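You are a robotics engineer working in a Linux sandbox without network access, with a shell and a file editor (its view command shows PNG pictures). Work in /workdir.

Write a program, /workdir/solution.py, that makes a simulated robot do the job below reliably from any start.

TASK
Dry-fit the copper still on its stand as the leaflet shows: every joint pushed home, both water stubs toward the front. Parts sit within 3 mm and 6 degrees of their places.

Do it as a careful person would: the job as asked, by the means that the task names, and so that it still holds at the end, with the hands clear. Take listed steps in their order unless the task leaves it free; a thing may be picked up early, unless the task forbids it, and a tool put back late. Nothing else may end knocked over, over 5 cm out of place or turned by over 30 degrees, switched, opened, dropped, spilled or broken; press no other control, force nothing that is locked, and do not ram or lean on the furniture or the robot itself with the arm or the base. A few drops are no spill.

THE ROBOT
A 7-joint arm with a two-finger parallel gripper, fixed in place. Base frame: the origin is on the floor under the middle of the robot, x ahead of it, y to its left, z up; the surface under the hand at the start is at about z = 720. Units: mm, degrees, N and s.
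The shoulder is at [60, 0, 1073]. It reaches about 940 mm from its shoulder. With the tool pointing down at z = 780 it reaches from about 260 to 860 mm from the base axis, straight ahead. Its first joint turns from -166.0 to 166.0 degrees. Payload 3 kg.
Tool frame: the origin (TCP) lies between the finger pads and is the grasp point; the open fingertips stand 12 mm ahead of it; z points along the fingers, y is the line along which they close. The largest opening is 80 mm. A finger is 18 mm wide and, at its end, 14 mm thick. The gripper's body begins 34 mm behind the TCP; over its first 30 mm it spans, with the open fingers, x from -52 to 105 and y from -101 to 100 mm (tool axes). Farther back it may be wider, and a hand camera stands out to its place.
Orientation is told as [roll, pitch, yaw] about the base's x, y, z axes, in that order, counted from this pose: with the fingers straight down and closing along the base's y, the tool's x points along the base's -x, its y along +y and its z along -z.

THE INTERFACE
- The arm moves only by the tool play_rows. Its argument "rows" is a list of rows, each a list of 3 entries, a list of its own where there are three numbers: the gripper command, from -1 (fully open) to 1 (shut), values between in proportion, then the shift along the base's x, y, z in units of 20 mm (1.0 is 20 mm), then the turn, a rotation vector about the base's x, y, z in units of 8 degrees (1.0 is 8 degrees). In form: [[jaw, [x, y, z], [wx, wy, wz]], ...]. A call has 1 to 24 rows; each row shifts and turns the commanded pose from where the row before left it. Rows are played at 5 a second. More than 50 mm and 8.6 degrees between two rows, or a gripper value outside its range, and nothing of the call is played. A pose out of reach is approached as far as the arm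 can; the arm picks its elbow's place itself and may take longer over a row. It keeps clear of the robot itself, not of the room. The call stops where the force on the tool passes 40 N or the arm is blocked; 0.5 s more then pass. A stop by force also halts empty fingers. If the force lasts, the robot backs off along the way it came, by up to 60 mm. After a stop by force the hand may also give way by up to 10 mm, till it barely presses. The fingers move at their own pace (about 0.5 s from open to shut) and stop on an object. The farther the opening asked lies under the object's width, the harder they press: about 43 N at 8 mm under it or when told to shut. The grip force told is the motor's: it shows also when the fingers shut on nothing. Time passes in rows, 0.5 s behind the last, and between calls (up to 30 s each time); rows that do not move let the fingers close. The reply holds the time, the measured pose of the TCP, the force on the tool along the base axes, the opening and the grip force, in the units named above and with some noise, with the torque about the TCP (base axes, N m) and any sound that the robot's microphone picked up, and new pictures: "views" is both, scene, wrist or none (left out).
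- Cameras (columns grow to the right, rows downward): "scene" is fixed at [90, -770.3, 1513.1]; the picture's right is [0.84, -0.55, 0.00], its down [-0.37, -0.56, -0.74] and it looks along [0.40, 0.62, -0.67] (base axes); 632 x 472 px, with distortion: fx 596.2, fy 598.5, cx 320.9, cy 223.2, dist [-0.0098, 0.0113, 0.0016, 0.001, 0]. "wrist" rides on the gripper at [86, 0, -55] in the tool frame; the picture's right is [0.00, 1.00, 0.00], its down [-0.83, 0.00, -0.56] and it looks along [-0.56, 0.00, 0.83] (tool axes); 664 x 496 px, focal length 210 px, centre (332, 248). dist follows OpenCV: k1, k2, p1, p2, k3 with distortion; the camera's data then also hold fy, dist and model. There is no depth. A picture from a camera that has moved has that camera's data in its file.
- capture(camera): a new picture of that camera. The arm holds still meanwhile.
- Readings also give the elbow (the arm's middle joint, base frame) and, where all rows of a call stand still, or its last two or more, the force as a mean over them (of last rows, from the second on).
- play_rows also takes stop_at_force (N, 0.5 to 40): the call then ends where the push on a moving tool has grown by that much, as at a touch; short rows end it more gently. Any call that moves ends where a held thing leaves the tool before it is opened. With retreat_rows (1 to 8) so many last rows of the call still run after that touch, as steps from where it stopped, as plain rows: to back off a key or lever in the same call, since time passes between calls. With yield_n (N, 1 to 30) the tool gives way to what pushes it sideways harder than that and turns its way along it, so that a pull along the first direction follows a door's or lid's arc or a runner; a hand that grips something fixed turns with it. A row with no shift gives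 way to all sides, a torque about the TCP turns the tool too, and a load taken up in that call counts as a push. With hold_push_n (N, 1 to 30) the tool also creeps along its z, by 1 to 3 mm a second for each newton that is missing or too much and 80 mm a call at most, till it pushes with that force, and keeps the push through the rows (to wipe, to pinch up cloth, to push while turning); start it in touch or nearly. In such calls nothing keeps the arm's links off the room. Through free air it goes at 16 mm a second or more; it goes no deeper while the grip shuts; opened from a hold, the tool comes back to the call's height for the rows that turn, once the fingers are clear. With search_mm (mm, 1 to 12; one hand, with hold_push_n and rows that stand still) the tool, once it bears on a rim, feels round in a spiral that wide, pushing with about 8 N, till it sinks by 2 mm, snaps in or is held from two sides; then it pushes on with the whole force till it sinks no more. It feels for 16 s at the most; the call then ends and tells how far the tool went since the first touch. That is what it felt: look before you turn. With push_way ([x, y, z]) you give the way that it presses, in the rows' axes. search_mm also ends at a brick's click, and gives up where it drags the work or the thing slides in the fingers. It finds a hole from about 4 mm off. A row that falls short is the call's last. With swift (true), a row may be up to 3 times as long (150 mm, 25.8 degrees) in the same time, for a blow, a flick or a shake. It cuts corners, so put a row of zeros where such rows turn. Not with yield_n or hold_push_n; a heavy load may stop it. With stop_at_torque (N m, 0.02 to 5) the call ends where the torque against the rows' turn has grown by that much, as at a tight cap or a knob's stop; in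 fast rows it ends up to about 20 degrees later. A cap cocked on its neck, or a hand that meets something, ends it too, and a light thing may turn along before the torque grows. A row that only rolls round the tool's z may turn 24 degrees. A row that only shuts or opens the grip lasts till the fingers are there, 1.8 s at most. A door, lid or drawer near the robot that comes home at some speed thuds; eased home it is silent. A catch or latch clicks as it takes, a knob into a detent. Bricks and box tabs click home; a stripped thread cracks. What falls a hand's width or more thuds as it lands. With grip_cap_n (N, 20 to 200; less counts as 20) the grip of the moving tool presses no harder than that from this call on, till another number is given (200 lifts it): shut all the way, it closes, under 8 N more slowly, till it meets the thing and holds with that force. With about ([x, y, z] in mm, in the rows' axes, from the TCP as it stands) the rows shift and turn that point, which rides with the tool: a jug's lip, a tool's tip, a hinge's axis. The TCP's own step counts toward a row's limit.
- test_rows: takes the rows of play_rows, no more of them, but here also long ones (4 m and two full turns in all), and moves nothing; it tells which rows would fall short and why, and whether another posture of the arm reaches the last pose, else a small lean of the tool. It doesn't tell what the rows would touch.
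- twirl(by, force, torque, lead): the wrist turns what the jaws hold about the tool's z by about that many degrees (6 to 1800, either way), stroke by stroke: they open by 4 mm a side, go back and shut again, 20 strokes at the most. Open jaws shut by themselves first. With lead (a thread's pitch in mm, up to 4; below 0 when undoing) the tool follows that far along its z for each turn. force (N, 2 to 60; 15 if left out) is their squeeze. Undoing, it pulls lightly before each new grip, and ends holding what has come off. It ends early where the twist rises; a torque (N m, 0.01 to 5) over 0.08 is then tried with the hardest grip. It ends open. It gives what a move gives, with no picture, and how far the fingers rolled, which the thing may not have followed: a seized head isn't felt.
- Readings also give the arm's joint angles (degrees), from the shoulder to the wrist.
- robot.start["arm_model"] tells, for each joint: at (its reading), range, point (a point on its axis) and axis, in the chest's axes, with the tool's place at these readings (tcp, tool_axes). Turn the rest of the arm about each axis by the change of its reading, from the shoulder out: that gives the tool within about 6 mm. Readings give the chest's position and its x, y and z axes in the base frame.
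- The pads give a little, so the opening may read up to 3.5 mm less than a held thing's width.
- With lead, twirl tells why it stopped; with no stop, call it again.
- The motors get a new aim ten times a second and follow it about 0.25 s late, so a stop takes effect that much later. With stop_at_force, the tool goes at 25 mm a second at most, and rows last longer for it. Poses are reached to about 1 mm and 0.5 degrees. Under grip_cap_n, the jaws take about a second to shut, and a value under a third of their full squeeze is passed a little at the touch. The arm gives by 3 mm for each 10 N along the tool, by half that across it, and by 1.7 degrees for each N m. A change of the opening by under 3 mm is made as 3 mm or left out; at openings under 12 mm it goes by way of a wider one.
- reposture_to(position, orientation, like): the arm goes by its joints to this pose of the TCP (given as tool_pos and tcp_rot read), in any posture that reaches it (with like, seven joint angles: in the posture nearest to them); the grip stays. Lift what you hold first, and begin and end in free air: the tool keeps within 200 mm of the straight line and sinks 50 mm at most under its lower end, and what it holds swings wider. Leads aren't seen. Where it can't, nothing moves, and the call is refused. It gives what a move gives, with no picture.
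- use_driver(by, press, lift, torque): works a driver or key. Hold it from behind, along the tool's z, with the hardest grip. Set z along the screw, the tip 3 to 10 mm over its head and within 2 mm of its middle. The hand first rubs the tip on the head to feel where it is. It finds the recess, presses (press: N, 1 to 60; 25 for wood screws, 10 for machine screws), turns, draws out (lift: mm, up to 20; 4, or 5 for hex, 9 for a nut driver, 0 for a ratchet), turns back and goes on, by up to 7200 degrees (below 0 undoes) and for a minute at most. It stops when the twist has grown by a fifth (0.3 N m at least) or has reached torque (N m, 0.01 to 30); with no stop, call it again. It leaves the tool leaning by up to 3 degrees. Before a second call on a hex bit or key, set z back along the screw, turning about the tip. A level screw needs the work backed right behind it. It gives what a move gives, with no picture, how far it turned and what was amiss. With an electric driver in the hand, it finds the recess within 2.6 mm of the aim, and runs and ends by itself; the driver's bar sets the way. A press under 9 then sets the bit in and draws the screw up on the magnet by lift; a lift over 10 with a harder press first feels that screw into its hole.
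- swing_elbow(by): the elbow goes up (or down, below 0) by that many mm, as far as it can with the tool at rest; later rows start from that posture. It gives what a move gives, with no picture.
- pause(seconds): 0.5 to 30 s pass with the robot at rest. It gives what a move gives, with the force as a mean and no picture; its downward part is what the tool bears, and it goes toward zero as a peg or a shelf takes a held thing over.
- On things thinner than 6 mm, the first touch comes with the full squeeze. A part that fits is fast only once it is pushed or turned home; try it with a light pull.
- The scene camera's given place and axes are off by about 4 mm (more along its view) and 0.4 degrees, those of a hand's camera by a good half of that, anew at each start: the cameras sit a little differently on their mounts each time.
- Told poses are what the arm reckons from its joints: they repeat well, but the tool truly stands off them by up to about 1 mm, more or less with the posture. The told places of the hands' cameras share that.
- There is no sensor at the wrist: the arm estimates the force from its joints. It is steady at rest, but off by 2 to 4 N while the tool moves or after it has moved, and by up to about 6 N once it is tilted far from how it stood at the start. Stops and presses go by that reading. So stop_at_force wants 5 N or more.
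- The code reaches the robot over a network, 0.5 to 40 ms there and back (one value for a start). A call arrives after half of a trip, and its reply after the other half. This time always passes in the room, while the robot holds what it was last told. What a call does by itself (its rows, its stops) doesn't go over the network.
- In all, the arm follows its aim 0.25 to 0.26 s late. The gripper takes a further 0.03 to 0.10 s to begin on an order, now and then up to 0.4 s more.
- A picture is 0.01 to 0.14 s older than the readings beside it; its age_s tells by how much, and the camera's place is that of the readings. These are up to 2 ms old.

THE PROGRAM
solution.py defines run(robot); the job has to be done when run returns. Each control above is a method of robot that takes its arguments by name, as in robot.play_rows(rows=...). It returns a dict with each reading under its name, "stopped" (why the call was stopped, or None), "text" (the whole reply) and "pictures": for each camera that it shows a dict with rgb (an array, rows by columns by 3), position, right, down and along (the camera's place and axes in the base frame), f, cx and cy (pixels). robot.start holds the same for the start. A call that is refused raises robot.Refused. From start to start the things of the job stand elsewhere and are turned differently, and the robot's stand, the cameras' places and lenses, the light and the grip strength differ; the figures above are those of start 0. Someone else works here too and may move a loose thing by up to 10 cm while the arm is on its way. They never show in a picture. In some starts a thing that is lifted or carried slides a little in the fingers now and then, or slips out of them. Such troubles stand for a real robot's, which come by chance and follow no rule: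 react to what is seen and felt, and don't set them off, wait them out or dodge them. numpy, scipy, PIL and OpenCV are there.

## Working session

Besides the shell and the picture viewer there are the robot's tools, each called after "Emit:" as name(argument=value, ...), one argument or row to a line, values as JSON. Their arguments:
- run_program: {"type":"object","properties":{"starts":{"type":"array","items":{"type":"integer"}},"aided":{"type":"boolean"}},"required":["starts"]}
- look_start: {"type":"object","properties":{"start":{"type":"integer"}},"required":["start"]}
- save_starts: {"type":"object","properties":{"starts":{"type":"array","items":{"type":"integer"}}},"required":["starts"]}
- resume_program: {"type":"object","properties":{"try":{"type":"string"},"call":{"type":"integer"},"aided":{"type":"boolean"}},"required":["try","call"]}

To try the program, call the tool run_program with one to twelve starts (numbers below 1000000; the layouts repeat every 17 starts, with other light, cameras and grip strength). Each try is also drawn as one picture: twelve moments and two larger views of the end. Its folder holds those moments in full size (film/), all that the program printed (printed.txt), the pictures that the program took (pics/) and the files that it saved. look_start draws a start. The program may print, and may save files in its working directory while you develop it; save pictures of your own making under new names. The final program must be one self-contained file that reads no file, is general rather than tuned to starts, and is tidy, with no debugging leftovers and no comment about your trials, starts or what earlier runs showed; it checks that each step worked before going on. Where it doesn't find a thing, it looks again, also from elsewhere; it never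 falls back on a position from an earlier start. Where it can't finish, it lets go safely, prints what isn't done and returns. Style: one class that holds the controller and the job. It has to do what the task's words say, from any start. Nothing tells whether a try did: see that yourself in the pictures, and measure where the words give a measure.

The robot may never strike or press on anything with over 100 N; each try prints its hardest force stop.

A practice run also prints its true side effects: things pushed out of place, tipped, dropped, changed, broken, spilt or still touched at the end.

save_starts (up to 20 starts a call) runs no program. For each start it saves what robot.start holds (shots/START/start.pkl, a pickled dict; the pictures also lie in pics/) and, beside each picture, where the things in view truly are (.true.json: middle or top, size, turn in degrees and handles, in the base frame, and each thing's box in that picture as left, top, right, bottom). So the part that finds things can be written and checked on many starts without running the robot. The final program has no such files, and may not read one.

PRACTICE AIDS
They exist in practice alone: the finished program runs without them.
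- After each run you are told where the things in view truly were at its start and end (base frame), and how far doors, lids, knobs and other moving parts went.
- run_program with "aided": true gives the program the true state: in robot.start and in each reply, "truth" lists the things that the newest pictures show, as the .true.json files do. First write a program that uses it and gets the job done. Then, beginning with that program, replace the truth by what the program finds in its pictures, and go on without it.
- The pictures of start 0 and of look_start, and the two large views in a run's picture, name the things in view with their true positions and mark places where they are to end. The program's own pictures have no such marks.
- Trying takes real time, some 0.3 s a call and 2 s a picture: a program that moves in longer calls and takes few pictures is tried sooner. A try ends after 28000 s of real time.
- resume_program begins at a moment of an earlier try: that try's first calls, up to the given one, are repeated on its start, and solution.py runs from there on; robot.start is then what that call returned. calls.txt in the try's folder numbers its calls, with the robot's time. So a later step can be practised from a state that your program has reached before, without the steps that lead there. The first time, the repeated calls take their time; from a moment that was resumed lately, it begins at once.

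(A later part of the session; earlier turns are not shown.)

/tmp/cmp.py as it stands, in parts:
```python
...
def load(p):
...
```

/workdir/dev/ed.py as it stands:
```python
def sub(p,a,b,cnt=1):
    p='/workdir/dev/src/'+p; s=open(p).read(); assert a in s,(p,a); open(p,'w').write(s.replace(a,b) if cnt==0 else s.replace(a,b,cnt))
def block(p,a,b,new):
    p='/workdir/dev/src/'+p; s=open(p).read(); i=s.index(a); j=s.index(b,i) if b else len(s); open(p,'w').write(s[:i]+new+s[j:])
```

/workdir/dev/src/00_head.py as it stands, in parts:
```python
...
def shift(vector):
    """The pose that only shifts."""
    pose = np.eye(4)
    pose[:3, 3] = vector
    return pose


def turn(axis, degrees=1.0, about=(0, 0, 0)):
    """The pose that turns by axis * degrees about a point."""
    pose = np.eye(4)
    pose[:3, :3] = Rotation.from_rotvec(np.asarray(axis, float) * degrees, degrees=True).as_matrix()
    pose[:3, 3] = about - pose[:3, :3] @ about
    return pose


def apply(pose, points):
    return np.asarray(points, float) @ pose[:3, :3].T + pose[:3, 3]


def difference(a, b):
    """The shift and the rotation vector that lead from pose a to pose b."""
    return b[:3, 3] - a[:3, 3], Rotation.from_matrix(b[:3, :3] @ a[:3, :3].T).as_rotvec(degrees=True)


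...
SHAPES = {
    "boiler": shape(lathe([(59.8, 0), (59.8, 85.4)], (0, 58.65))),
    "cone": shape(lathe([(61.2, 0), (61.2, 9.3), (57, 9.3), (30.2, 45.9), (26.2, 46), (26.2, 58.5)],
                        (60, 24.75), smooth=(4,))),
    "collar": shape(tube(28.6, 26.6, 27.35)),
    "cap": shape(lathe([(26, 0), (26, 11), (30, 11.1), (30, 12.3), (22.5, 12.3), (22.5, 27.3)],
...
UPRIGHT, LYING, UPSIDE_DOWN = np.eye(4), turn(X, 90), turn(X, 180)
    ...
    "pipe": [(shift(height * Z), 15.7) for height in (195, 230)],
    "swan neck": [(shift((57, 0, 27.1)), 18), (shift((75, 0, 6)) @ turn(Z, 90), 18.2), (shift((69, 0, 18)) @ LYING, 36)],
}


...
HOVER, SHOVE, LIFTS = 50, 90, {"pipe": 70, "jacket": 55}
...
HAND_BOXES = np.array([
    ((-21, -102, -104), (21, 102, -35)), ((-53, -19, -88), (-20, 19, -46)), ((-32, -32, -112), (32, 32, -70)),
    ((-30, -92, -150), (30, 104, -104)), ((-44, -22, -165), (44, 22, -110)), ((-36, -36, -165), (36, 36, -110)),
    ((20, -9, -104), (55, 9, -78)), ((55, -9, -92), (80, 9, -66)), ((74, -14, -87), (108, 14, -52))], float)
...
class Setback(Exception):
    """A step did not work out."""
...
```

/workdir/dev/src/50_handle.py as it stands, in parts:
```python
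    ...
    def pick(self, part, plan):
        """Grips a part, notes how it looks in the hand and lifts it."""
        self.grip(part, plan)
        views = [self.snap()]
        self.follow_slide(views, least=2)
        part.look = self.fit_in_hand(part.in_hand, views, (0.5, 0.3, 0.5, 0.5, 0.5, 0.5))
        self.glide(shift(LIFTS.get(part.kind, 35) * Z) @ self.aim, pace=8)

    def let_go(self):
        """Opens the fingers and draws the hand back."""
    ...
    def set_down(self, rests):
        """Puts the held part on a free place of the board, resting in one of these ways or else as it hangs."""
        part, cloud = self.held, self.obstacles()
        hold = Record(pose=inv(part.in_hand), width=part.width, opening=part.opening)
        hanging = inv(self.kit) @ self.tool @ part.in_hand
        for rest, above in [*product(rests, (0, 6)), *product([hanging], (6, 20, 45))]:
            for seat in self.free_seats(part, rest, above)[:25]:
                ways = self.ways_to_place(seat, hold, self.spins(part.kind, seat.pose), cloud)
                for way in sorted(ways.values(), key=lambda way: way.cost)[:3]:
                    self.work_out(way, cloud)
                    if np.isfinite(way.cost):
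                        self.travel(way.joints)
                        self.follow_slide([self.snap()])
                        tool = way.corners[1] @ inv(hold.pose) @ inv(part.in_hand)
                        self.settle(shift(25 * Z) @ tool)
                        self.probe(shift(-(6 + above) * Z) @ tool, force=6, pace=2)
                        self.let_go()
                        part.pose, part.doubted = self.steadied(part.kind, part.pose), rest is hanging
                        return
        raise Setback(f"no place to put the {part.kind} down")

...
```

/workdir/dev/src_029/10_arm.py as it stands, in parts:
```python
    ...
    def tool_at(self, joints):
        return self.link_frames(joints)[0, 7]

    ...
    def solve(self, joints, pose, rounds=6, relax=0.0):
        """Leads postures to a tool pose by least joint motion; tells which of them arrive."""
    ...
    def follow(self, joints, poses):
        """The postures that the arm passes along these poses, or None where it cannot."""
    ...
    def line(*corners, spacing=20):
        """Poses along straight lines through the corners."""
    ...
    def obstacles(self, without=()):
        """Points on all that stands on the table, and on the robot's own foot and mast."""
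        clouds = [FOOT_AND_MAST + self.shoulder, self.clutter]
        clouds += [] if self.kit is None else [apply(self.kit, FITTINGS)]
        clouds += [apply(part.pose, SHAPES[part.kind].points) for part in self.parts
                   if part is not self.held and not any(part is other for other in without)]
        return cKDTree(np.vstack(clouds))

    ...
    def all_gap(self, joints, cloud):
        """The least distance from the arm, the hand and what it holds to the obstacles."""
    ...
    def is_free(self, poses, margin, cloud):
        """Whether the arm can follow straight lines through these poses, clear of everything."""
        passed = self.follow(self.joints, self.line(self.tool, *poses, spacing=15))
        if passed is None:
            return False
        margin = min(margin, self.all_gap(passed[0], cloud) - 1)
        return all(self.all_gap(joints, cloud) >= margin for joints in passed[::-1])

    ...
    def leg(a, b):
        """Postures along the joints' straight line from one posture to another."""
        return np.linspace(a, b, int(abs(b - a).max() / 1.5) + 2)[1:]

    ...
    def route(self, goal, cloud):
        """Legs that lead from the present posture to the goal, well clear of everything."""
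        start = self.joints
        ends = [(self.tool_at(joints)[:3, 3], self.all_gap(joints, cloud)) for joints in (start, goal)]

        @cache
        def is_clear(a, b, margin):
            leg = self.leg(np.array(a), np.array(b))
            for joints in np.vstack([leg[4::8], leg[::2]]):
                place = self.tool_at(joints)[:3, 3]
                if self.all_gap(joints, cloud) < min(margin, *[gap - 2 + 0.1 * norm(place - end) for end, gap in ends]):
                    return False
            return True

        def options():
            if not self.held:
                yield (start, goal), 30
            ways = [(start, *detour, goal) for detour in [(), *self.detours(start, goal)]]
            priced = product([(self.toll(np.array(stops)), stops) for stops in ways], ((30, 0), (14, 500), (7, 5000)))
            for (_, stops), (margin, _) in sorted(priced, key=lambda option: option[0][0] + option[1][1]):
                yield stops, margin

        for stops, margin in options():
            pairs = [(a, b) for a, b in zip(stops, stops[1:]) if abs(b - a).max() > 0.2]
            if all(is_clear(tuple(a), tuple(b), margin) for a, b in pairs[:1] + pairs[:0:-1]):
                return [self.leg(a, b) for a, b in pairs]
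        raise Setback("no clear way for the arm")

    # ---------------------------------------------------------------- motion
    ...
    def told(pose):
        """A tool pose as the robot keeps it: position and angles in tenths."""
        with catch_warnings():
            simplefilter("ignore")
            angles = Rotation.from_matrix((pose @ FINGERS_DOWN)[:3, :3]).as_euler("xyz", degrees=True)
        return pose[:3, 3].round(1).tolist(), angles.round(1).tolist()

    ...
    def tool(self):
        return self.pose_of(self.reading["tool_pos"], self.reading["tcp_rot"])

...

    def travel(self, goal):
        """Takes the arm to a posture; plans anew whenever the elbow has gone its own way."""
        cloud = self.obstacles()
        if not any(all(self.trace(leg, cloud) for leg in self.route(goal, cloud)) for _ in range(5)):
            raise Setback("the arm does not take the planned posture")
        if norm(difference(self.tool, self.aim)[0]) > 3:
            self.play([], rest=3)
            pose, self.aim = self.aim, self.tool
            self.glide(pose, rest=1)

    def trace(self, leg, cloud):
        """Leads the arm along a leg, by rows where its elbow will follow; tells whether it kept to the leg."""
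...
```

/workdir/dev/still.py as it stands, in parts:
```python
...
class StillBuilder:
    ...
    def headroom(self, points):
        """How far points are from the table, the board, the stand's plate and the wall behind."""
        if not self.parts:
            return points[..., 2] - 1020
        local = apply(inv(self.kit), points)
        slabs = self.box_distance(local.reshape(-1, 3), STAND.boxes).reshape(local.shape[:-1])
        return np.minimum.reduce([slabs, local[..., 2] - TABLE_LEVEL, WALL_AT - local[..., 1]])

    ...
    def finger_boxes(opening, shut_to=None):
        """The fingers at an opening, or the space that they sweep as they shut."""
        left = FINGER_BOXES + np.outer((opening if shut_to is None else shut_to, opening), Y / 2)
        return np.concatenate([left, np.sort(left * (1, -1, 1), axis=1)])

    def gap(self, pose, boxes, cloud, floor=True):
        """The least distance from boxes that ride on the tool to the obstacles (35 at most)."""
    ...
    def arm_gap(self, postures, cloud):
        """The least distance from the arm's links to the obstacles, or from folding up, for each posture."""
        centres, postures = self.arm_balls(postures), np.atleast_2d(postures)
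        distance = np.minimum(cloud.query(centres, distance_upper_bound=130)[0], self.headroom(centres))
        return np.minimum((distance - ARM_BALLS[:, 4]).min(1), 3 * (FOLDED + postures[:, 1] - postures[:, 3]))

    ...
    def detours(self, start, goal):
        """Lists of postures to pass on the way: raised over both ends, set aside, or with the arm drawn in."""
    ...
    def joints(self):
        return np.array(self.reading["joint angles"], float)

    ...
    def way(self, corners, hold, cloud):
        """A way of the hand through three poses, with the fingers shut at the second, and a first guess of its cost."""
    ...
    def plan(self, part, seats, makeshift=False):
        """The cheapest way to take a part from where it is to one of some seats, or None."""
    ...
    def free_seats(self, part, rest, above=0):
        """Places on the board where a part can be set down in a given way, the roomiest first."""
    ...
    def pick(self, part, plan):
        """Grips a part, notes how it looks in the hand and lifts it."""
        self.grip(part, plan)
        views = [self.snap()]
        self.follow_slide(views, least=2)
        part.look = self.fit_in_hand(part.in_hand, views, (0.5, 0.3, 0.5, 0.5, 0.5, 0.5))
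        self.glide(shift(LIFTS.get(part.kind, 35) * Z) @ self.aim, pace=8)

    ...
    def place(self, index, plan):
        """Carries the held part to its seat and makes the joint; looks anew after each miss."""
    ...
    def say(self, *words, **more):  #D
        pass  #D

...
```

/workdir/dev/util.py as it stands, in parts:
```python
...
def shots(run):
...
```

```bash
cd /workdir; cat dev/src/30_kit.py dev/src/35_parts.py; cat dev/final.py; cat dev/ev_drop.py
```

```text
    # ---------------------------------------------------------------- finding the kit

    @staticmethod
    def top_view(picture, level, grid):
        """A picture laid out on the level plane, and where it is valid."""
        local = (np.dstack([*grid, 0 * grid[0] + level]) - picture["position"]) @ np.c_[
            picture["right"], picture["down"], picture["along"]]
        flat = local[..., :2] / np.maximum(local[..., 2:], 1)
        square = np.minimum((flat ** 2).sum(2, keepdims=True), 4)
        k1, k2 = picture.get("dist", (0, 0))[:2]
        pixels = flat * (1 + k1 * square + k2 * square ** 2) * (picture["f"], picture.get("fy", picture["f"]))
        pixels += picture["cx"], picture["cy"]
        rows, columns = picture["rgb"].shape[:2]
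        valid = (square[..., 0] < 4) & (local[..., 2] > 50) & ((pixels > 0) & (pixels < (columns, rows))).all(2)
        if "dist" not in picture:
            valid &= pixels[..., 1] < picture["cy"] + 55
        image = cv2.remap(cv2.blur(picture["rgb"], (3, 3)), np.float32(pixels), None, cv2.INTER_LINEAR)
        return np.float32(image) + 5, np.float32(valid)

    def spot_kit(self, pictures, level=732, cell=8):
        """The rough pose of the green board with its dark stand, within reach and facing the robot, and its score."""
        grid = np.meshgrid(np.arange(-900, 1300, cell), np.arange(-1200, 1200, cell))
        layers = np.zeros((3, *grid[0].shape), np.float32)
        for picture in pictures:
            image, valid = self.top_view(picture, level, grid)
            redness = np.log(image[..., 0] / image[..., 1])
            light = np.log(image.sum(2) / max(picture["rgb"].sum(2).mean(), 1))
            layers += np.stack([np.clip(redness, -0.2, 0.3), np.clip(light, -1, 0.2), 0 * light + 1]) * valid
        offsets = np.dstack(np.meshgrid(*[np.arange(-64, 65) * cell] * 2))

        def mean_in(layer, local, box, inner, outer):
            distance = np.maximum(box[0][:2] - local, local - box[1][:2]).max(2)
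            kernel = np.float32((distance > inner) & (distance < outer))
            total, count = (cv2.filter2D(layers[i], -1, kernel / kernel.sum(), borderType=cv2.BORDER_CONSTANT)
                            for i in (layer, 2))
            return total / (count + 0.1)

        rays = np.array(grid) - self.shoulder[:2, None, None]
        possible = (abs(norm(rays, axis=0) - 530) < 280) & (norm(np.dstack(grid) - self.false_lead[:2], axis=2) > 60)
        best = (-np.inf, None)
        for yaw in range(-180, 180, 4):
            local = offsets @ turn(Z, yaw)[:2, :2]
            green = mean_in(0, local, BOARD, 0, 35) - mean_in(0, local, BOARD, -45, 0)
            dark = mean_in(1, local, PLATE, 0, 30) - mean_in(1, local, PLATE, -45, 0)
            score = green + 0.5 * np.clip(dark, -1, 0.8 * np.maximum(green, 0) + 0.15)
            score[~possible | (abs(wrap(yaw + 90 - bearing(rays))) > 75)] = -np.inf
            at = np.unravel_index(score.argmax(), score.shape)
            best = max(best, (score[at], shift((grid[0][at], grid[1][at], level)) @ turn(Z, yaw)), key=lambda b: b[0])
        return best[1], best[0]

    def find_kit(self, look_round):
        """Finds the board; looks round from high up where the first pictures do not show it well."""
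        pictures = list(self.robot.start["pictures"].values())
        for way in (None, 0, 60, -60, 120, -120)[look_round:]:
            if way is not None:
                self.look_from([turn(Z, way) @ shift((430, 0, 1200)) @ FINGERS_DOWN], margin=0)
                pictures += [self.robot.capture(camera=name)["pictures"][name] for name in ("wrist", "scene")]
            kit, score = self.spot_kit(pictures)
            if score > 0.15:
                self.kit = kit
                return
        raise Setback("the kit board was not found")

    def overview(self, swing=0):
        """Pictures of the table from above the tallest part, along its front and back along its rear."""
        spots = [(x, -90, 0) for x in (-450, -225, 0, 225, 450)] + [(x, 140, 0) for x in (400, 135, -135, -400)]
        side = -1 if apply(inv(self.kit), self.tool[:3, 3])[0] > 0 else 1
        return [self.look_from(self.viewpoints(spot, 410, bearing(self.kit[:3, 1]) + swing, 12, (14, 25)))
                for spot in apply(self.kit, np.multiply(spots, (side, 1, 1)))]

    def calibrate(self, views):
        """Fits the kit's pose and the camera's place on the hand together."""
        self.kit, quality = self.fit(STAND, self.kit, views, (30, 30, 10, 0.02, 0.02, 5), blurs=(8, *CLOSE_BLURS),
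                                     calibrate=True)
        return quality

    # ---------------------------------------------------------------- finding the parts

    @staticmethod
    def support(spots):
        """The height of what carries a part at these places of the kit."""
        level = np.full(spots.shape[:-1], float(TABLE_LEVEL))
        for low, high in STAND.boxes[::-1]:
            level[((spots[..., :2] > low[:2]) & (spots[..., :2] < high[:2])).all(-1)] = high[2]
        return level

    def colour_maps(self, views):
        """For each view, how much its pixels look like copper, yellow cloth and paper, and which are usable."""
        layers = []
        for view in views:
            logs = np.log(cv2.GaussianBlur(view.rgb, (0, 0), 0.8) + 6)
            camera = view.tool @ self.mount
            pixels = np.dstack(np.meshgrid(*map(np.arange, logs.shape[1::-1])))
            rays = np.dstack([(pixels - view.centre) / view.focus, np.ones(logs.shape[:2])])
            free = ~self.behind_hand(view, apply(camera, 300 * rays[::4, ::4]).reshape(-1, 3))
            free = cv2.resize(np.uint8(free.reshape(rays[::4, ::4].shape[:2])), logs.shape[1::-1])
            local = inv(self.kit) @ camera
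            rays = rays @ local[:3, :3].T
            spots = local[:3, 3] - rays * local[2, 3] / np.minimum(rays[..., 2:], -0.05)
            ground = self.support(spots)
            near = (abs(spots[..., 0]) < 560) & (abs(spots[..., 1] + 35) < 200) & (free > 0)
            layers.append((logs[..., :2] - logs[..., 1:], ground, near, cv2.erode(free, np.ones((9, 9)))))
        for level in (TABLE_LEVEL, 0, PLATE[1][2]):
            if level not in self.tones:
                samples = [hue[near & (ground == level)] for hue, ground, near, _ in layers]
                self.tones[level] = np.median(np.vstack(samples), 0)
        maps, wood = [], self.tones[TABLE_LEVEL]
        for view, (hue, ground, _, free) in zip(views, layers):
            usual = cv2.dilate(sum((ground == level) * tone[0] for level, tone in self.tones.items()), np.ones((5, 5)))
            cloth = np.clip((hue[..., 1] - hue[..., 0] - wood[1] + wood[0] - 0.3) / 0.15, 0, 1)
            paper = np.clip((wood[0] - hue[..., 0] - 0.08) / 0.08, 0, 1) * (ground == TABLE_LEVEL)
            on_ground, on_wood = (np.clip((hue[..., 0] - tone - 0.03) / 0.1, 0, 1) for tone in (usual, wood[0]))
            copper = np.max([on_wood, on_ground * (1 - 0.6 * self.peg_mask(view)),
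                             self.glints(view, wood) * (ground == TABLE_LEVEL) * (cv2.blur(paper, (21, 21)) < 0.25)], 0)
            copper = cv2.morphologyEx(copper, cv2.MORPH_CLOSE, np.ones((3, 3))) * (1 - cloth)
            evidence = np.log(np.dstack([copper, cloth, paper]) + 0.15)
            maps.append(np.float32(np.dstack([evidence, np.ones(free.shape)]) * free[..., None]))
        return maps

    def peg_mask(self, view):
        """Where a picture may show the board's wooden pegs."""
        mask = np.zeros(view.rgb.shape[:2], np.uint8)
        for peg in PEGS:
            pixels, _, inside = self.project(view, apply(self.kit, peg))
            if inside.any():
                cv2.fillConvexPoly(mask, cv2.convexHull(np.int32(pixels[inside].round())), 1)
        return cv2.dilate(mask, np.ones((3, 3)))

    @staticmethod
    def glints(view, wood):
        """How much each pixel shines out of reddish surroundings, as polished copper does on the wooden table."""
        around = np.log(cv2.medianBlur(np.uint8(view.rgb.clip(0, 255)), 15) + np.float32(6))
        shine = np.log(cv2.GaussianBlur(view.rgb[..., 2], (0, 0), 0.8) + 6) - around[..., 2]
        return np.clip((shine - 0.08) / 0.1, 0, 1) * (around[..., 0] - around[..., 1] > wood[0] - 0.05)

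    def carve(self, views):
        """How surely each cell of the space over the table is copper, cloth or paper in all the views."""
        volume = np.zeros((*SPACE_CELLS[::-1], 4), np.float32)
        for view, colours in zip(views, self.colour_maps(views)):
            lens = np.array([(view.focus, 0, view.centre[0]), (0, view.focus, view.centre[1]), (0, 0, 1)])
            to_pixel = lens @ (inv(view.tool @ self.mount) @ self.kit @ shift(SPACE_CORNER))[:3] * (CELL, CELL, CELL, 1)
            for level, sheet in enumerate(volume):
                plane = np.c_[to_pixel[:, :2], to_pixel[:, 2:] @ (level, 1)]
                sheet += cv2.warpPerspective(colours, plane, SPACE_CELLS[:2],
                                             flags=cv2.INTER_LINEAR | cv2.WARP_INVERSE_MAP)
        seen = volume[..., 3:]
        return ((np.exp(volume[..., :3] / np.maximum(seen, 1)) - 0.15) * (seen > 1.9)).transpose(3, 2, 1, 0)

    @staticmethod
    def likeness(copper, kind, pose, places):
        """How well a part fills the carved copper, and leaves the space round it empty, at these cells."""
        score = 0
        for points, weight in zip(TEMPLATES[kind], (1, -1)):
            points = apply(pose, points)
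            points = points[(points[:, 2] > points[:, 2].min() + (weight < 0) * 8) & (points[:, 2] < 125)]
            offsets = np.int32(np.rint(points / CELL) @ copper.strides / copper.itemsize)
            at = np.ravel_multi_index(places.T, copper.shape)[:, None] + offsets
            score = score + weight * copper.take(at, mode="clip").mean(1)
        return score

    def candidates(self, copper, kind, count):
        """The likeliest poses of a kind of part."""
        solid = np.float32(copper[..., 2:].max(2) > 0.45)
        spots = np.argwhere(cv2.morphologyEx(cv2.dilate(solid, np.ones((2, 2))), cv2.MORPH_CLOSE, np.ones((13, 13))))
        local = np.c_[spots * CELL + SPACE_CORNER[:2], np.zeros(len(spots))]
        level = self.support(local)
        found = []
        for pose in [turn(Z, yaw) @ rest for rest, yaws in RESTS[kind] for yaw in yaws]:
            turned, lean = apply(pose, SHAPES[kind].points), angle(pose[:3, 2], Z)
            pose = shift(-np.r_[turned.mean(0)[:2], turned[:, 2].min()]) @ pose
            local[:, 2] = TABLE_LEVEL if 1 < lean < 45 else level
            if kind == "stub" and lean > 45:
                local[norm(local[:, None, :2] - CRADLES[:, :2], axis=2).min(1) < 15, 2] = CRADLE_LEVEL
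            layers = np.int32(np.rint((local[:, 2] - SPACE_CORNER[2]) / CELL))
            scores = self.likeness(copper, kind, pose, np.c_[spots, layers])
            for _ in range(4):
                best = scores.argmax()
                found.append((scores[best], local[best].copy(), pose))
                scores[norm(local[:, :2] - local[best, :2], axis=1) < 20] = -1
        chosen = []
        for score, place, pose in sorted(found, key=lambda entry: -entry[0]):
            rivals = [other for _, spot, other in chosen if norm(spot[:2] - place[:2]) < 20]
            distinct = all(norm(difference(pose, other)[1]) > 35 for other in rivals)
            if distinct and len(rivals) < (4 if kind == "tee" else 2):
                chosen.append((score, place, pose))
            if len(chosen) == count:
                break
        return [(score, self.kit @ shift(place) @ pose) for score, place, pose in chosen]

    def scenery(self, without=None):
        """The bodies that may hide a part, with their poses."""
        return [(SOCKET, self.kit)] + [(SHAPES[part.kind], part.pose) for part in self.parts
                                       if part is not without and part is not self.held]

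    def fit_resting(self, kind, pose, views, others, blurs=(2.2, 1.4, 0.9, 0.6)):
        """Fits a part that rests on the board, on the table or on both."""
        body = SHAPES[kind]
        middle = apply(pose, body.points.mean(0))
        others = [(other, at) for other, at in others if norm(apply(at, other.points.mean(0)) - middle) < 190]
        frame = shift(middle) @ turn(Z, bearing(pose[:3, 0 if kind == "swan neck" else 2]))
        spin = 25 if kind in KEYED else 0.001
        if kind == "swan neck":
            spread = (8, 8, 4, 0.2 if pose[2, 2] > 0.7 else 4, 8, spin)
        elif abs(pose[2, 2]) < 0.7:
            spread = (8, 8, 0.7, spin, 0.2, 25)
        else:
            spread = (8, 8, 4, 8, 8, spin) if kind in ("boiler", "cone") else (8, 8, 0.7, 0.2, 0.2, spin)
        pose, quality = self.fit(body, pose, views, spread, frame, blurs, others)
        return self.steadied(kind, pose), quality

    def steadied(self, kind, pose):
        """A resting pose without the slight lean or sinking that a flat support or a cradle rules out."""
        local = apply(inv(self.kit) @ pose, SHAPES[kind].points)
        level = self.support(local)
        if kind == "swan neck" and not np.ptp(level):
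            pose = shift(max(0, level[0] - local[:, 2].min()) * Z) @ pose
        middle = apply(pose, SHAPES[kind].points.mean(0))
        cradled = kind == "stub" and norm(apply(self.kit, CRADLES) - middle, axis=1).min() < 20
        for axis, limit in ((Z, 2.5), (self.kit[:3, 1], 15 * cradled), (-self.kit[:3, 1], 15 * cradled)):
            if angle(pose[:3, 2], axis) < limit:
                return aligning(pose[:3, 2], axis, middle) @ pose
        return pose

    def fit_leaning(self, kind, pose, views, others, to_beat):
        """Fits a part that may have come to lean on something, if that is clearly better than a given fit."""
        body, fits = SHAPES[kind], [to_beat]
        middle = apply(pose, body.points.mean(0))
        others = [(other, at) for other, at in others if norm(apply(at, other.points.mean(0)) - middle) < 190]
        lean = np.degrees(np.arctan2(12, norm(apply(pose, body.points) - middle, axis=1).max()))
        for axis in (0 * X, X, -X, Y, -Y):
            start = turn(axis, lean, middle) @ pose
            start = shift((apply(pose, body.points)[:, 2].min() - apply(start, body.points)[:, 2].min()) * Z) @ start
            fitted, quality = self.fit(body, start, views, (8, 8, 8, 20, 20, 20), shift(middle),
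                                       (4, 2.2, 1.4, 0.9, 0.6), others)
            local = apply(inv(self.kit) @ fitted, body.points)
            if -3 < (local[:, 2] - self.support(local)).min() < 17 and quality > to_beat[1] + 0.1:
                fits.append((self.steadied(kind, fitted), quality))
        return max(fits, key=lambda fit: fit[1])

    def best_turned(self, kind, pose, views, others, fit, within=45):
        """The best fit from a pose; a tee or a swan neck is also tried rolled about its tube, or rocked."""
        def evidence(result):
            seen = self.sightings(kind, result[0], views, others)
            return (result[1] - GONE) * sum(len(found.points) for found in seen)

        first = fit(pose)
        if kind == "tee":
            rolls = [turn(Z, degrees) for degrees in range(-within, within + 1, 15) if degrees]
        elif kind == "swan neck" and pose[2, 2] < 0.7:
            rolls = [turn(X, degrees, about=SWAN_TUBE) for degrees in (-36, -24, -12, 12, 24, 36)]
        elif kind == "swan neck":
            rolls = [turn(Y, degrees, about=end) for degrees in (-4.6, 4.6) for end in SWAN_ENDS]
        else:
            return first
        best = max((fit(pose @ roll) for roll in rolls), key=evidence)
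        return best if evidence(best) > 1.06 * max(evidence(first), 0) else first

    def sightings(self, kind, pose, views, others):
        """A part's outline in each of the pictures in which some of it can be seen."""
        return [found for view in views if (found := self.edges(SHAPES[kind], pose, view, 1, others))]

    def best_guess(self, copper, kind, views, fallen):
        """The likeliest part of this kind; a place that is hidden in most pictures counts for little."""
        def guess(likeness, pose, quality):
            exposure = sum(found.share for found in self.sightings(kind, pose, views, others))
            score = (likeness + 2 * quality) * min(1, exposure / 2)
            return Record(kind=kind, pose=pose, likeness=likeness, quality=quality, score=score,
                          placed=False, doubted=False, renewed=False, misses=0)

        def refined(part):
            pose, quality = part.pose, part.quality
            if kind in KEYED:
                pose, quality = self.best_turned(
                    kind, pose, views, others, lambda start: self.fit_resting(kind, start, views, others), 180)
            if fallen and quality < CLEAR:
                pose, quality = self.fit_leaning(kind, pose, views, others, (pose, quality))
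            return guess(part.likeness, pose, quality)

        guesses, others = [], self.scenery()
        for likeness, start in self.candidates(copper, kind, 40):
            guesses.append(guess(likeness, *self.fit_resting(kind, start, views, others)))
            guesses.sort(key=lambda part: -part.score)
            if len(guesses) >= 6 and guesses[0].score > SURE + 0.2 * (len(guesses) < 14):
                break
        return max(map(refined, guesses[:3 if fallen else 1]), key=lambda part: part.score)

    def find_parts(self, views, kinds, fallen=False):
        """Looks for these parts among the copper that the known ones do not account for; returns its guesses."""
        copper, cloth, paper = map(np.ascontiguousarray, self.carve(views))
        self.note_clutter(cloth, paper)

        def strike_out(part):
            cells = (apply(inv(self.kit) @ part.pose, SHAPES[part.kind].points) - SPACE_CORNER) / CELL
            patch = np.zeros(copper.shape[:2], np.uint8)
            cv2.fillConvexPoly(patch, cv2.convexHull(np.int32(cells[:, 1::-1].round())), 1)
            copper[cv2.dilate(patch, np.ones((5, 5))) > 0] = 0

        for part in self.parts:
            strike_out(part)
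        copper[cv2.morphologyEx(np.uint8(paper[..., 0] > 0.5), cv2.MORPH_CLOSE, np.ones((15, 15))) > 0] = 0
        guesses = []
        for kind in sorted(kinds, key=SEARCH_ORDER.index):
            if (copper[..., 2:] > 0.45).any():
                guesses.append(self.best_guess(copper, kind, views, fallen))
                if guesses[-1].score > FOUND:
                    self.parts.append(guesses[-1])
                    strike_out(guesses[-1])
        return guesses

    def note_clutter(self, cloth, paper):
        """Keeps the cloth, and the leaflet that leans back from its foot, as obstacles."""
        foot = cv2.morphologyEx(np.uint8(paper[..., 0] > 0.5), cv2.MORPH_OPEN, np.ones((5, 5)))
        foot[:, :int((BOARD[1][1] - SPACE_CORNER[1]) / CELL)] = 0
        foot[:, -25:] = 0
        edge = np.array([(x, row.argmax(), 0) for x, row in enumerate(foot) if row.any()][::3]).reshape(-1, 1, 3) * CELL
        sheet = edge + np.arange(0, 330, 10)[:, None] * (0, 0.5, 0.866)
        folds = np.argwhere(cloth[::2, ::2, :16:2] > 0.7) * 2 * CELL
        found = apply(self.kit, np.vstack([sheet.reshape(-1, 3), folds]) + SPACE_CORNER)
        self.clutter = np.vstack([self.clutter, found[cKDTree(self.clutter).query(found)[0] > 6]])
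# final.py [OUT]: builds the clean program (no dev tail, no #D lines)
import glob,re,sys,subprocess
s=''.join(open(f).read() for f in sorted(glob.glob('/workdir/dev/src/*.py')))
s='\n'.join(l for l in s.split('\n') if not l.rstrip().endswith('#D'))
s=re.sub(r'\n{4,}','\n\n\n',s); s=re.sub(r'\n{3,}(    )',r'\n\n\1',s)
out=sys.argv[1] if len(sys.argv)>1 else '/workdir/solution.py'
open(out,'w').write(s.rstrip('\n')+'\n')
compile(s,out,'exec'); assert 'say(' not in s and 'checkpoint' not in s and '#D' not in s
print(out,len(s.split('\n')),'lines; longest',max(map(len,s.split('\n'))))
subprocess.run(['python3','/workdir/dev/undef.py',out])
# ev_drop.py N STEPS... : plan coverage for parts lying at random places
import sys; sys.path.insert(0,'/workdir/dev')
from util import *
runs=['025_start144','025_start148','025_start142','025_start146','025_start143','025_start150']
class Fake(StillBuilder):
    def pick(self,part,plan): part.pose=plan.pose; part.in_hand=inv(plan.pick.corners[1])@plan.pose; part.width=plan.hold.width; part.opening=plan.hold.opening; self.held=part; self.reading=dict(self.reading,**{'joint angles':plan.pick.joints,'width':part.width}); self.trail.append(f'pick{plan.cost:.0f}')
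    def place(self,index,plan): self.trail.append('place'); self.ok=True
    def twist(self,part,deg): part.pose=part.pose@turn(Z,deg); self.trail.append('twist')
    def travel(self,j): self.reading=dict(self.reading,**{'joint angles':j})
    def snap(self): pass
    def take_stock(self): pass
    def follow_slide(self,*a,**k): pass
    def settle(self,p,**k): self.at=shift(-25*Z)@p
    def probe(self,*a,**k): return True
    def let_go(self): self.held.pose=self.at@self.held.in_hand; self.held=None; self.trail.append('down')
    def shove(self,part):
        w=self.plan_shove(part)
        if not w: raise Setback('no shove')
        part.pose=shift(w.corners[2][:3,3]-w.corners[1][:3,3])@part.pose; self.trail.append('shove')
B={}
for r in runs:
    d=pickle.load(open(f'/workdir/runs/{r}/shots.pkl','rb')); s=d['shots'][20]; s['pic']['rgb']=cv2.imdecode(s['pic']['rgb'],1)
    B[r]=dict(s['reading'],pictures=dict(wrist=s['pic']),**d['start'])
for k in map(int,sys.argv[2:]):
    rng=np.random.default_rng(k); kind=STEPS[k].kind; res=[]; t0=time.time()
    for n in range(int(sys.argv[1])):
        r=runs[n%len(runs)]; b=Fake(Record(start=B[r],Refused=RuntimeError)); vars(b).update(pickle.loads(pickle.load(open(f'/workdir/runs/{r}/state{k}.pkl','rb'))[1])); b.clutter=np.float64(b.clutter)
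        part=b.choose(b.seat(k)); cloud=b.obstacles(without=[part]); home=apply(inv(b.kit),part.pose[:3,3]); goal=apply(inv(b.kit),b.seat(k).pose[:3,3])
        rests=[x for x,_ in RESTS[kind] if not 1<angle(x[:3,2],Z)<45]; rests=rests[(kind in('pipe','jacket','stub','swan neck')):]
        while True:
            rest=rests[rng.integers(len(rests))]; pose=turn(Z,rng.uniform(0,360))@rest; P=apply(pose,SHAPES[kind].points)
            at=home+(goal-home)*rng.uniform()+rng.normal(0,60,3); pose=shift([at[0]-P[:,0].mean(),at[1]-P[:,1].mean(),-P[:,2].min()])@pose
            P=apply(pose,SHAPES[kind].points); pose=shift(b.support(P).max()*Z)@pose; P=apply(b.kit@pose,SHAPES[kind].points)
            if cloud.query(P)[0].min()>3 and -230<at[1]<200 and norm(apply(b.kit,at)[:2]-apply(b.kit,BOILER_AT)[:2])>60*(k>0): break
        part.pose=b.kit@pose; b.trail=[]; b.ok=False; t1=time.time()
        try:
            for _ in range(4):
                b.tries[k]+=1
                if not b.ok: b.bring(k)
        except Setback as e: b.trail.append(str(e)[:14])
        res.append((b.ok,len(b.trail)))
        if not b.ok or len(b.trail)>5 or time.time()-t1>30: print('  ',STEPS[k].name,r[-3:],at[:2].round(),'tilt',round(angle(pose[:3,2],Z)),'yaw',round(bearing(pose[:3,2])),b.trail,round(time.time()-t1),flush=True)
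    print(STEPS[k].name,'ok',sum(x for x,_ in res),'of',len(res),'direct',sum(x and l<=3 for x,l in res),'time',round(time.time()-t0),flush=True)
```

```bash
cd /workdir; cat > /tmp/ed1.py <<'EOF'
import sys; sys.path.insert(0,'/workdir/dev')
from ed import *
sub('10_arm.py','''        """Legs that lead from the present posture to the goal, well clear of everything."""''','''        """Legs that lead from the present posture to the goal, well clear of everything, or None."""''')
sub('10_arm.py','''                return [self.leg(a, b) for a, b in pairs]
        raise Setback("no clear way for the arm")
''','''                return [self.leg(a, b) for a, b in pairs]
        return None
''')
sub('10_arm.py','''    def travel(self, goal):
        """Takes the arm to a posture; plans anew whenever the elbow has gone its own way."""
        cloud = self.obstacles()
        if not any(all(self.trace(leg, cloud) for leg in self.route(goal, cloud)) for _ in range(5)):
            raise Setback("the arm does not take the planned posture")
''','''    def edge_away(self, cloud):
        """Moves the hand a little way out of a spot that is too tight for a route to start from."""
        def room(pose):
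            free = self.is_free([pose], 7, cloud)
            return min(12, self.all_gap(self.solve(self.joints, pose)[0][0], cloud)) if free else -np.inf

        best = max((shift(step) @ self.tool for step in product((0, -15, 15), (0, -15, 15), (0, 15))), key=room)
        if room(best) <= room(self.tool) + 2:
            raise Setback("no clear way for the arm")
        self.say("EDGING", room(self.tool), room(best))  #D
        self.glide(best, pace=8)

    def travel(self, goal):
        """Takes the arm to a posture; plans anew whenever the elbow has gone its own way."""
        cloud = self.obstacles()
        for _ in range(5):
            if (legs := self.route(goal, cloud)) is None:
                self.edge_away(cloud)
            elif all(self.trace(leg, cloud) for leg in legs):
                break
        else:
            raise Setback("the arm does not take the planned posture")
''')
sub('00_head.py','''    "swan neck": [(shift((57, 0, 27.1)), 18), (shift((75, 0, 6)) @ turn(Z, 90), 18.2), (shift((69, 0, 18)) @ LYING, 36)],
''','''    "swan neck": [(shift((57, 0, 27.1)), 18), (shift((75, 0, 6)) @ turn(Z, 90), 18.2),
                  (shift((69, 0, 18)) @ LYING, 36)],
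''')
EOF
python3 /tmp/ed1.py; cat dev/util.py | head -40; python3 dev/mk.py
cat > /tmp/e3.py <<'EOF'
import sys; sys.path.insert(0,'/workdir/dev')
from util import *
b,at,S=shots('039'); at(12)
vars(b).update(pickle.loads(pickle.load(open('/workdir/runs/039_start211/state13.pkl','rb'))[1])); b.clutter=np.float64(b.clutter)
swan=[p for p in b.parts if p.kind=='swan neck'][0]
t=time.time()
p=b.plan(swan,b.free_seats(swan,inv(b.kit)@swan.pose)[:12:5],makeshift=True); print(p and (p.cost,p.hold.width),time.time()-t)
swan.in_hand=inv(p.pick.corners[1])@swan.pose; swan.width=p.hold.width; b.held=swan
def setj(j):
    pos,ang=b.told(b.tool_at(j)); b.reading=dict(b.reading,**{'joint angles':j,'width':swan.width,'tool_pos':pos,'tcp_rot':ang})
setj(b.follow(p.pick.joints,b.line(*p.pick.corners))[-1])
cloud=b.obstacles()
def glide(pose,**k):
    print('glide',(inv(b.kit)[:3,:3]@difference(b.tool,pose)[0]).round()); setj(b.solve(b.joints,pose)[0][0])
b.glide=glide; b.say=print
for _ in range(4):
    t=time.time(); legs=b.route(p.place.joints,cloud)
    print('gap',b.all_gap(b.joints,cloud),legs and [apply(inv(b.kit),b.tool_at(l[-1])[:3,3]).round() for l in legs],time.time()-t)
    if legs: break
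    b.edge_away(cloud)
EOF
python3 /tmp/e3.py
```

```text
import sys,json,pickle,time,glob; sys.path.insert(0,'/workdir/dev')
from still import *
np.set_printoptions(precision=2,suppress=True,linewidth=200)
def start(s): return pickle.load(open(f'/workdir/shots/{s}/start.pkl','rb'))
def builder(s,cls=None): return (cls or StillBuilder)(Record(start=start(s),Refused=RuntimeError))
def things(s):
    out=[]
    for c in ('scene','wrist'):
        for t in json.load(open(f'/workdir/shots/{s%17}/pics/000_{c}.true.json'))['things']:
            if not any(o['name']==t['name'] and o['centre']==t['centre'] for o in out): out.append(t)
    return out
def true_kit(s):
    T=things(s);p=[t for t in T if t['name']=='long condenser pipe'][0]
    K=turn(Z,p['yaw']);o=np.array([*p['centre'][:2],732])-apply(K,(295,75,0))
    k=inv(K)@shift(o);l=k[:3,3];l[:2]=np.round(l[:2]/5)*5 if p['yaw']==-90 else l[:2]
    return shift(apply(K,l))@K
def sheet(ims,n,path='/tmp/a.png'):
    ims=list(ims)
    while len(ims)%n: ims.append(ims[0]*0)
    cv2.imwrite(path,np.vstack([np.hstack(ims[i:i+n]) for i in range(0,len(ims),n)])[...,::-1])
def draw(b,v,items,N=400,pad=12,label='',others=()):
    ms=[m for m in (b.edges(body,T,v,3,others) for body,T in items) if m]
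    for m in ms: m.pixels=b.project(v,m.points)[0]
    o=np.zeros((N,N,3),np.uint8)
    if not ms: return o
    uv=np.concatenate([m.pixels for m in ms]);lo=np.maximum(uv.min(0)-pad,0).astype(int);hi=(uv.max(0)+pad).astype(int)
    im=np.clip(v.rgb[lo[1]:hi[1],lo[0]:hi[0]],0,255).astype(np.uint8);K=N/max(im.shape[:2])
    im=cv2.resize(im,None,fx=K,fy=K,interpolation=cv2.INTER_CUBIC)
    for m in ms:
        r,w=b.match(m,np.zeros(len(m.points)),.7)
        for p,ww in zip((m.pixels-lo+.5)*K-.5,w): cv2.circle(im,(int(p[0]*16),int(p[1]*16)),13,(0,255,0) if ww>.4 else (0,120,255),-1,cv2.LINE_AA,4)
    o[:im.shape[0],:im.shape[1]]=im[:N,:N];cv2.putText(o,label,(4,14),0,.5,(255,255,0),1);return o
def survey(s):
    d=pickle.load(open(glob.glob(f'/workdir/runs/0[01][890]_start{s}/survey.pkl')[0],'rb'))
    b=StillBuilder(Record(start=d['start'],Refused=RuntimeError)); b.kit=d['kit']
    return b,[b.view(p,r) for p,r,t in d['views']],d
KIND={'riveted copper boiler':'boiler','vapour cone':'cone','still collar':'collar','still cap':'cap','column tube':'column','column reducer':'reducer','copper stub':'stub','long condenser pipe':'pipe','water jacket':'jacket','jacket tee':'tee','swan neck':'swan neck'}
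def all_things(s,d=None):
    d=d or survey(s)[2];out=[]
    for t in things(s)+[t for p,r,T in d['views'] for t in T]:
(np.float64(11.828969860359503), 36) 39.66082286834717
gap 0.8998919087867954 None 1.5261249542236328
EDGING 0.856564194623805 12
glide [21.  0. -0.]
gap 20.415377955222727 None 4.970276117324829Traceback (most recent call last):
  File "/tmp/e3.py", line 20, in <module>
    b.edge_away(cloud)
    ~~~~~~~~~~~^^^^^^^
  File "/workdir/dev/still.py", line 614, in edge_away
    raise Setback("no clear way for the arm")
still.Setback: no clear way for the arm
```

```bash
cd /workdir; cat > /tmp/e4.py <<'EOF'
exec(open('/tmp/e3.py').read().split("for _ in range(4):")[0])
pickle.dump((p.pick,p.place,p.hold),open('/tmp/e4.pkl','wb'))
b.edge_away(cloud)
def parts(j):
    pose=b.tool_at(j); pts=apply(pose@swan.in_hand,SHAPES['swan neck'].points[::3])
    return np.round([b.arm_gap(j,cloud)[0],b.gap(pose,HAND_BOXES,cloud),b.gap(pose,b.finger_boxes(36),cloud),cloud.query(pts)[0].min(),b.headroom(pts).min()],1), apply(inv(b.kit),pose[:3,3]).round()
print('start',b.joints.round(),parts(b.joints)); print('goal',p.place.joints.round(),parts(p.place.joints))
for d in b.detours(b.joints,p.place.joints)[::68]:
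    print('--')
    stops=(b.joints,*d,p.place.joints)
    for a,c in zip(stops,stops[1:]):
        L=b.leg(a,c); g=[b.all_gap(j,cloud) for j in L]; i=np.argmin(g); print(c.round(),len(L),i,parts(L[i]))
EOF
python3 /tmp/e4.py
```

```text
(np.float64(11.828969860359503), 36) 51.71361017227173
EDGING 0.856564194623805 12
glide [21.  0. -0.]
start [  -2.   32.   33.  138.  -40.    4. -153.] (array([36.5, 22.9, 27. , 20.4, 30.7]), array([ 18., -91.,  64.]))
goal [ 59.  32.  14. 128. -58.   5. -91.] (array([180.3,  35. ,  35. ,  89.9,  40. ]), array([-334., -151.,   63.]))
--
[  -2.   32.   33.  138.  -40.    4. -153.] 1 0 (array([36.5, 22.9, 27. , 20.4, 30.7]), array([ 18., -91.,  64.]))
[ 59.  32.  14. 128. -58.   5. -91.] 42 8 (array([ 61.7, -14. ,  14.3,   0.9,  25.6]), array([-57., -84.,  61.]))
[ 59.  32.  14. 128. -58.   5. -91.] 1 0 (array([180.3,  35. ,  35. ,  89.9,  40. ]), array([-334., -151.,   63.]))
--
[ -15.   27.   48.  141.  -34.   10. -157.] 10 6 (array([38.4, 22.2, 25. , 19.2, 66.8]), array([ 18., -90., 100.]))
[  49.   25.   25.  132.  -49.   10. -100.] 43 13 (array([ 65.1, -14. ,  17.1,   1.2,  72.9]), array([-96., -85., 109.]))
[ 59.  32.  14. 128. -58.   5. -91.] 8 0 (array([225. ,  35. ,  35. , 115.2,  84.9]), array([-335., -150.,  108.]))
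--
[ -33.   22.   69.  143.  -24.   18. -163.] 24 12 (array([46. , 16.9, 35. , 27.3, 98.3]), array([ 18., -84., 130.]))
[  38.   17.   40.  135.  -35.   16. -111.] 47 14 (array([ 75. , -13.8,  35. ,   1. , 129.9]), array([-94., -86., 167.]))
[ 59.  32.  14. 128. -58.   5. -91.] 18 0 (array([287.1,  35. ,  35. , 163. , 146.2]), array([-335., -149.,  169.]))
--
[ -57.   19.   96.  142.  -13.   27. -169.] 42 16 (array([ 53. ,   9.7,  35. ,  37.9, 123.6]), array([ 21., -72., 154.]))
[  25.    7.   55.  135.  -14.   23. -127.] 55 14 (array([265.5, -12.4,  35. ,   1.3, 188.9]), array([-78., -86., 228.]))
[ 59.  32.  14. 128. -58.   5. -91.] 30 0 (array([257.2,  35. ,  35. , 227.2, 218.6]), array([-335., -148.,  241.]))
--
[ -75.   23.  116.  137.  -15.   40. -167.] 56 31 (array([307.7,  -1.8,  13.9,  35.8, 197.8]), array([ 24., -63., 228.]))
[  17.   -8.   64.  131.   13.   35. -146.] 61 16 (array([275.9,  17.4,  35. ,   0.5, 223.6]), array([-86., -89., 273.]))
[ 59.  32.  14. 128. -58.   5. -91.] 48 0 (array([222.7,  35. ,  35. , 235.5, 301.2]), array([-333., -148.,  324.]))
--
[ -81.   27.  126.  130.  -14.   52. -165.] 62 28 (array([ 77.4, -12.6,  11.3,  37.7, 191.8]), array([ 24., -50., 224.]))
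[  16.  -18.   60.  124.   22.   49. -152.] 65 13 (array([305.4,  35. ,  35. ,   0.7, 279.6]), array([-67., -83., 335.]))
[ 59.  32.  14. 128. -58.   5. -91.] 54 0 (array([ 46.7,  35. ,  35. , 249.5, 381.1]), array([-332., -147.,  403.]))
```

```bash
cd /workdir; cat > /tmp/ed2.py <<'EOF'
import sys; sys.path.insert(0,'/workdir/dev')
from ed import *
block('10_arm.py','    def edge_away(','        if norm(difference(self.tool, self.aim)[0]) > 3:','''    def edge_away(self):
        """Moves the hand a little way out of a spot that is too tight for a route to start from."""
        def room(pose):
            free = self.is_free([pose], 7, cloud)
            return min(12, self.all_gap(self.solve(self.joints, pose)[0][0], cloud)) if free else -np.inf

        cloud = self.obstacles()
        if self.all_gap(self.joints, cloud) < 4:
            best = max((shift(step) @ self.aim for step in product((0, -15, 15), (0, -15, 15), (0, 15))), key=room)
            self.say("EDGING", room(self.aim), room(best))  #D
            self.glide(best, pace=8)

    def travel(self, goal):
        """Takes the arm to a posture; plans anew whenever the elbow has gone its own way."""
        cloud = self.obstacles()
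        for _ in range(5):
            if (legs := self.route(goal, cloud)) is None:
                raise Setback("no clear way for the arm")
            if all(self.trace(leg, cloud) for leg in legs):
                break
        else:
            raise Setback("the arm does not take the planned posture")
''')
sub('50_handle.py','''        self.glide(shift(LIFTS.get(part.kind, 35) * Z) @ self.aim, pace=8)
''','''        self.glide(shift(LIFTS.get(part.kind, 35) * Z) @ self.aim, pace=8)
        self.edge_away()
''')
sub('50_handle.py','''                    if np.isfinite(way.cost):
                        self.travel(way.joints)''','''                    if np.isfinite(way.cost) and self.route(way.joints, cloud) is not None:
                        self.travel(way.joints)''')
EOF
python3 /tmp/ed2.py; python3 dev/mk.py
cat > /tmp/e5.py <<'EOF'
import sys; sys.path.insert(0,'/workdir/dev')
from util import *
b,at,S=shots('039'); at(12)
vars(b).update(pickle.loads(pickle.load(open('/workdir/runs/039_start211/state13.pkl','rb'))[1])); b.clutter=np.float64(b.clutter)
swan=[p for p in b.parts if p.kind=='swan neck'][0]
pick,place,hold=pickle.load(open('/tmp/e4.pkl','rb'))
rest=inv(b.kit)@swan.pose
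swan.in_hand=inv(pick.corners[1])@swan.pose; swan.width=hold.width; swan.opening=hold.opening; b.held=swan
def setj(j):
    pos,ang=b.told(b.tool_at(j)); b.reading=dict(b.reading,**{'joint angles':j,'width':swan.width,'tool_pos':pos,'tcp_rot':ang}); b.aim=b.tool
setj(b.follow(pick.joints,b.line(*pick.corners))[-1])
def glide(pose,**k):
    print('glide',(inv(b.kit)[:3,:3]@difference(b.tool,pose)[0]).round()); setj(b.solve(b.joints,pose)[0][0])
b.glide=glide; b.say=print
b.edge_away()
r0=b.route
def route(g,c):
    t=time.time(); l=r0(g,c); print('route to',apply(inv(b.kit),b.tool_at(g)[:3,3]).round(),l and [apply(inv(b.kit),b.tool_at(x[-1])[:3,3]).round() for x in l],round(time.time()-t,1),flush=True); return l
b.route=route
def travel(j): print('TRAVEL'); sys.exit()
b.travel=travel
b.set_down([rest])
EOF
timeout 400 python3 /tmp/e5.py
```

```text
EDGING 0.856564194623805 12
glide [21.  0. -0.]
route to [-334. -151.   63.] None 6.1
route to [-268.    3.   63.] [array([  15., -161.,  244.]), array([-208., -134.,  244.]), array([-268.,    3.,   63.])] 5.3
TRAVEL
```

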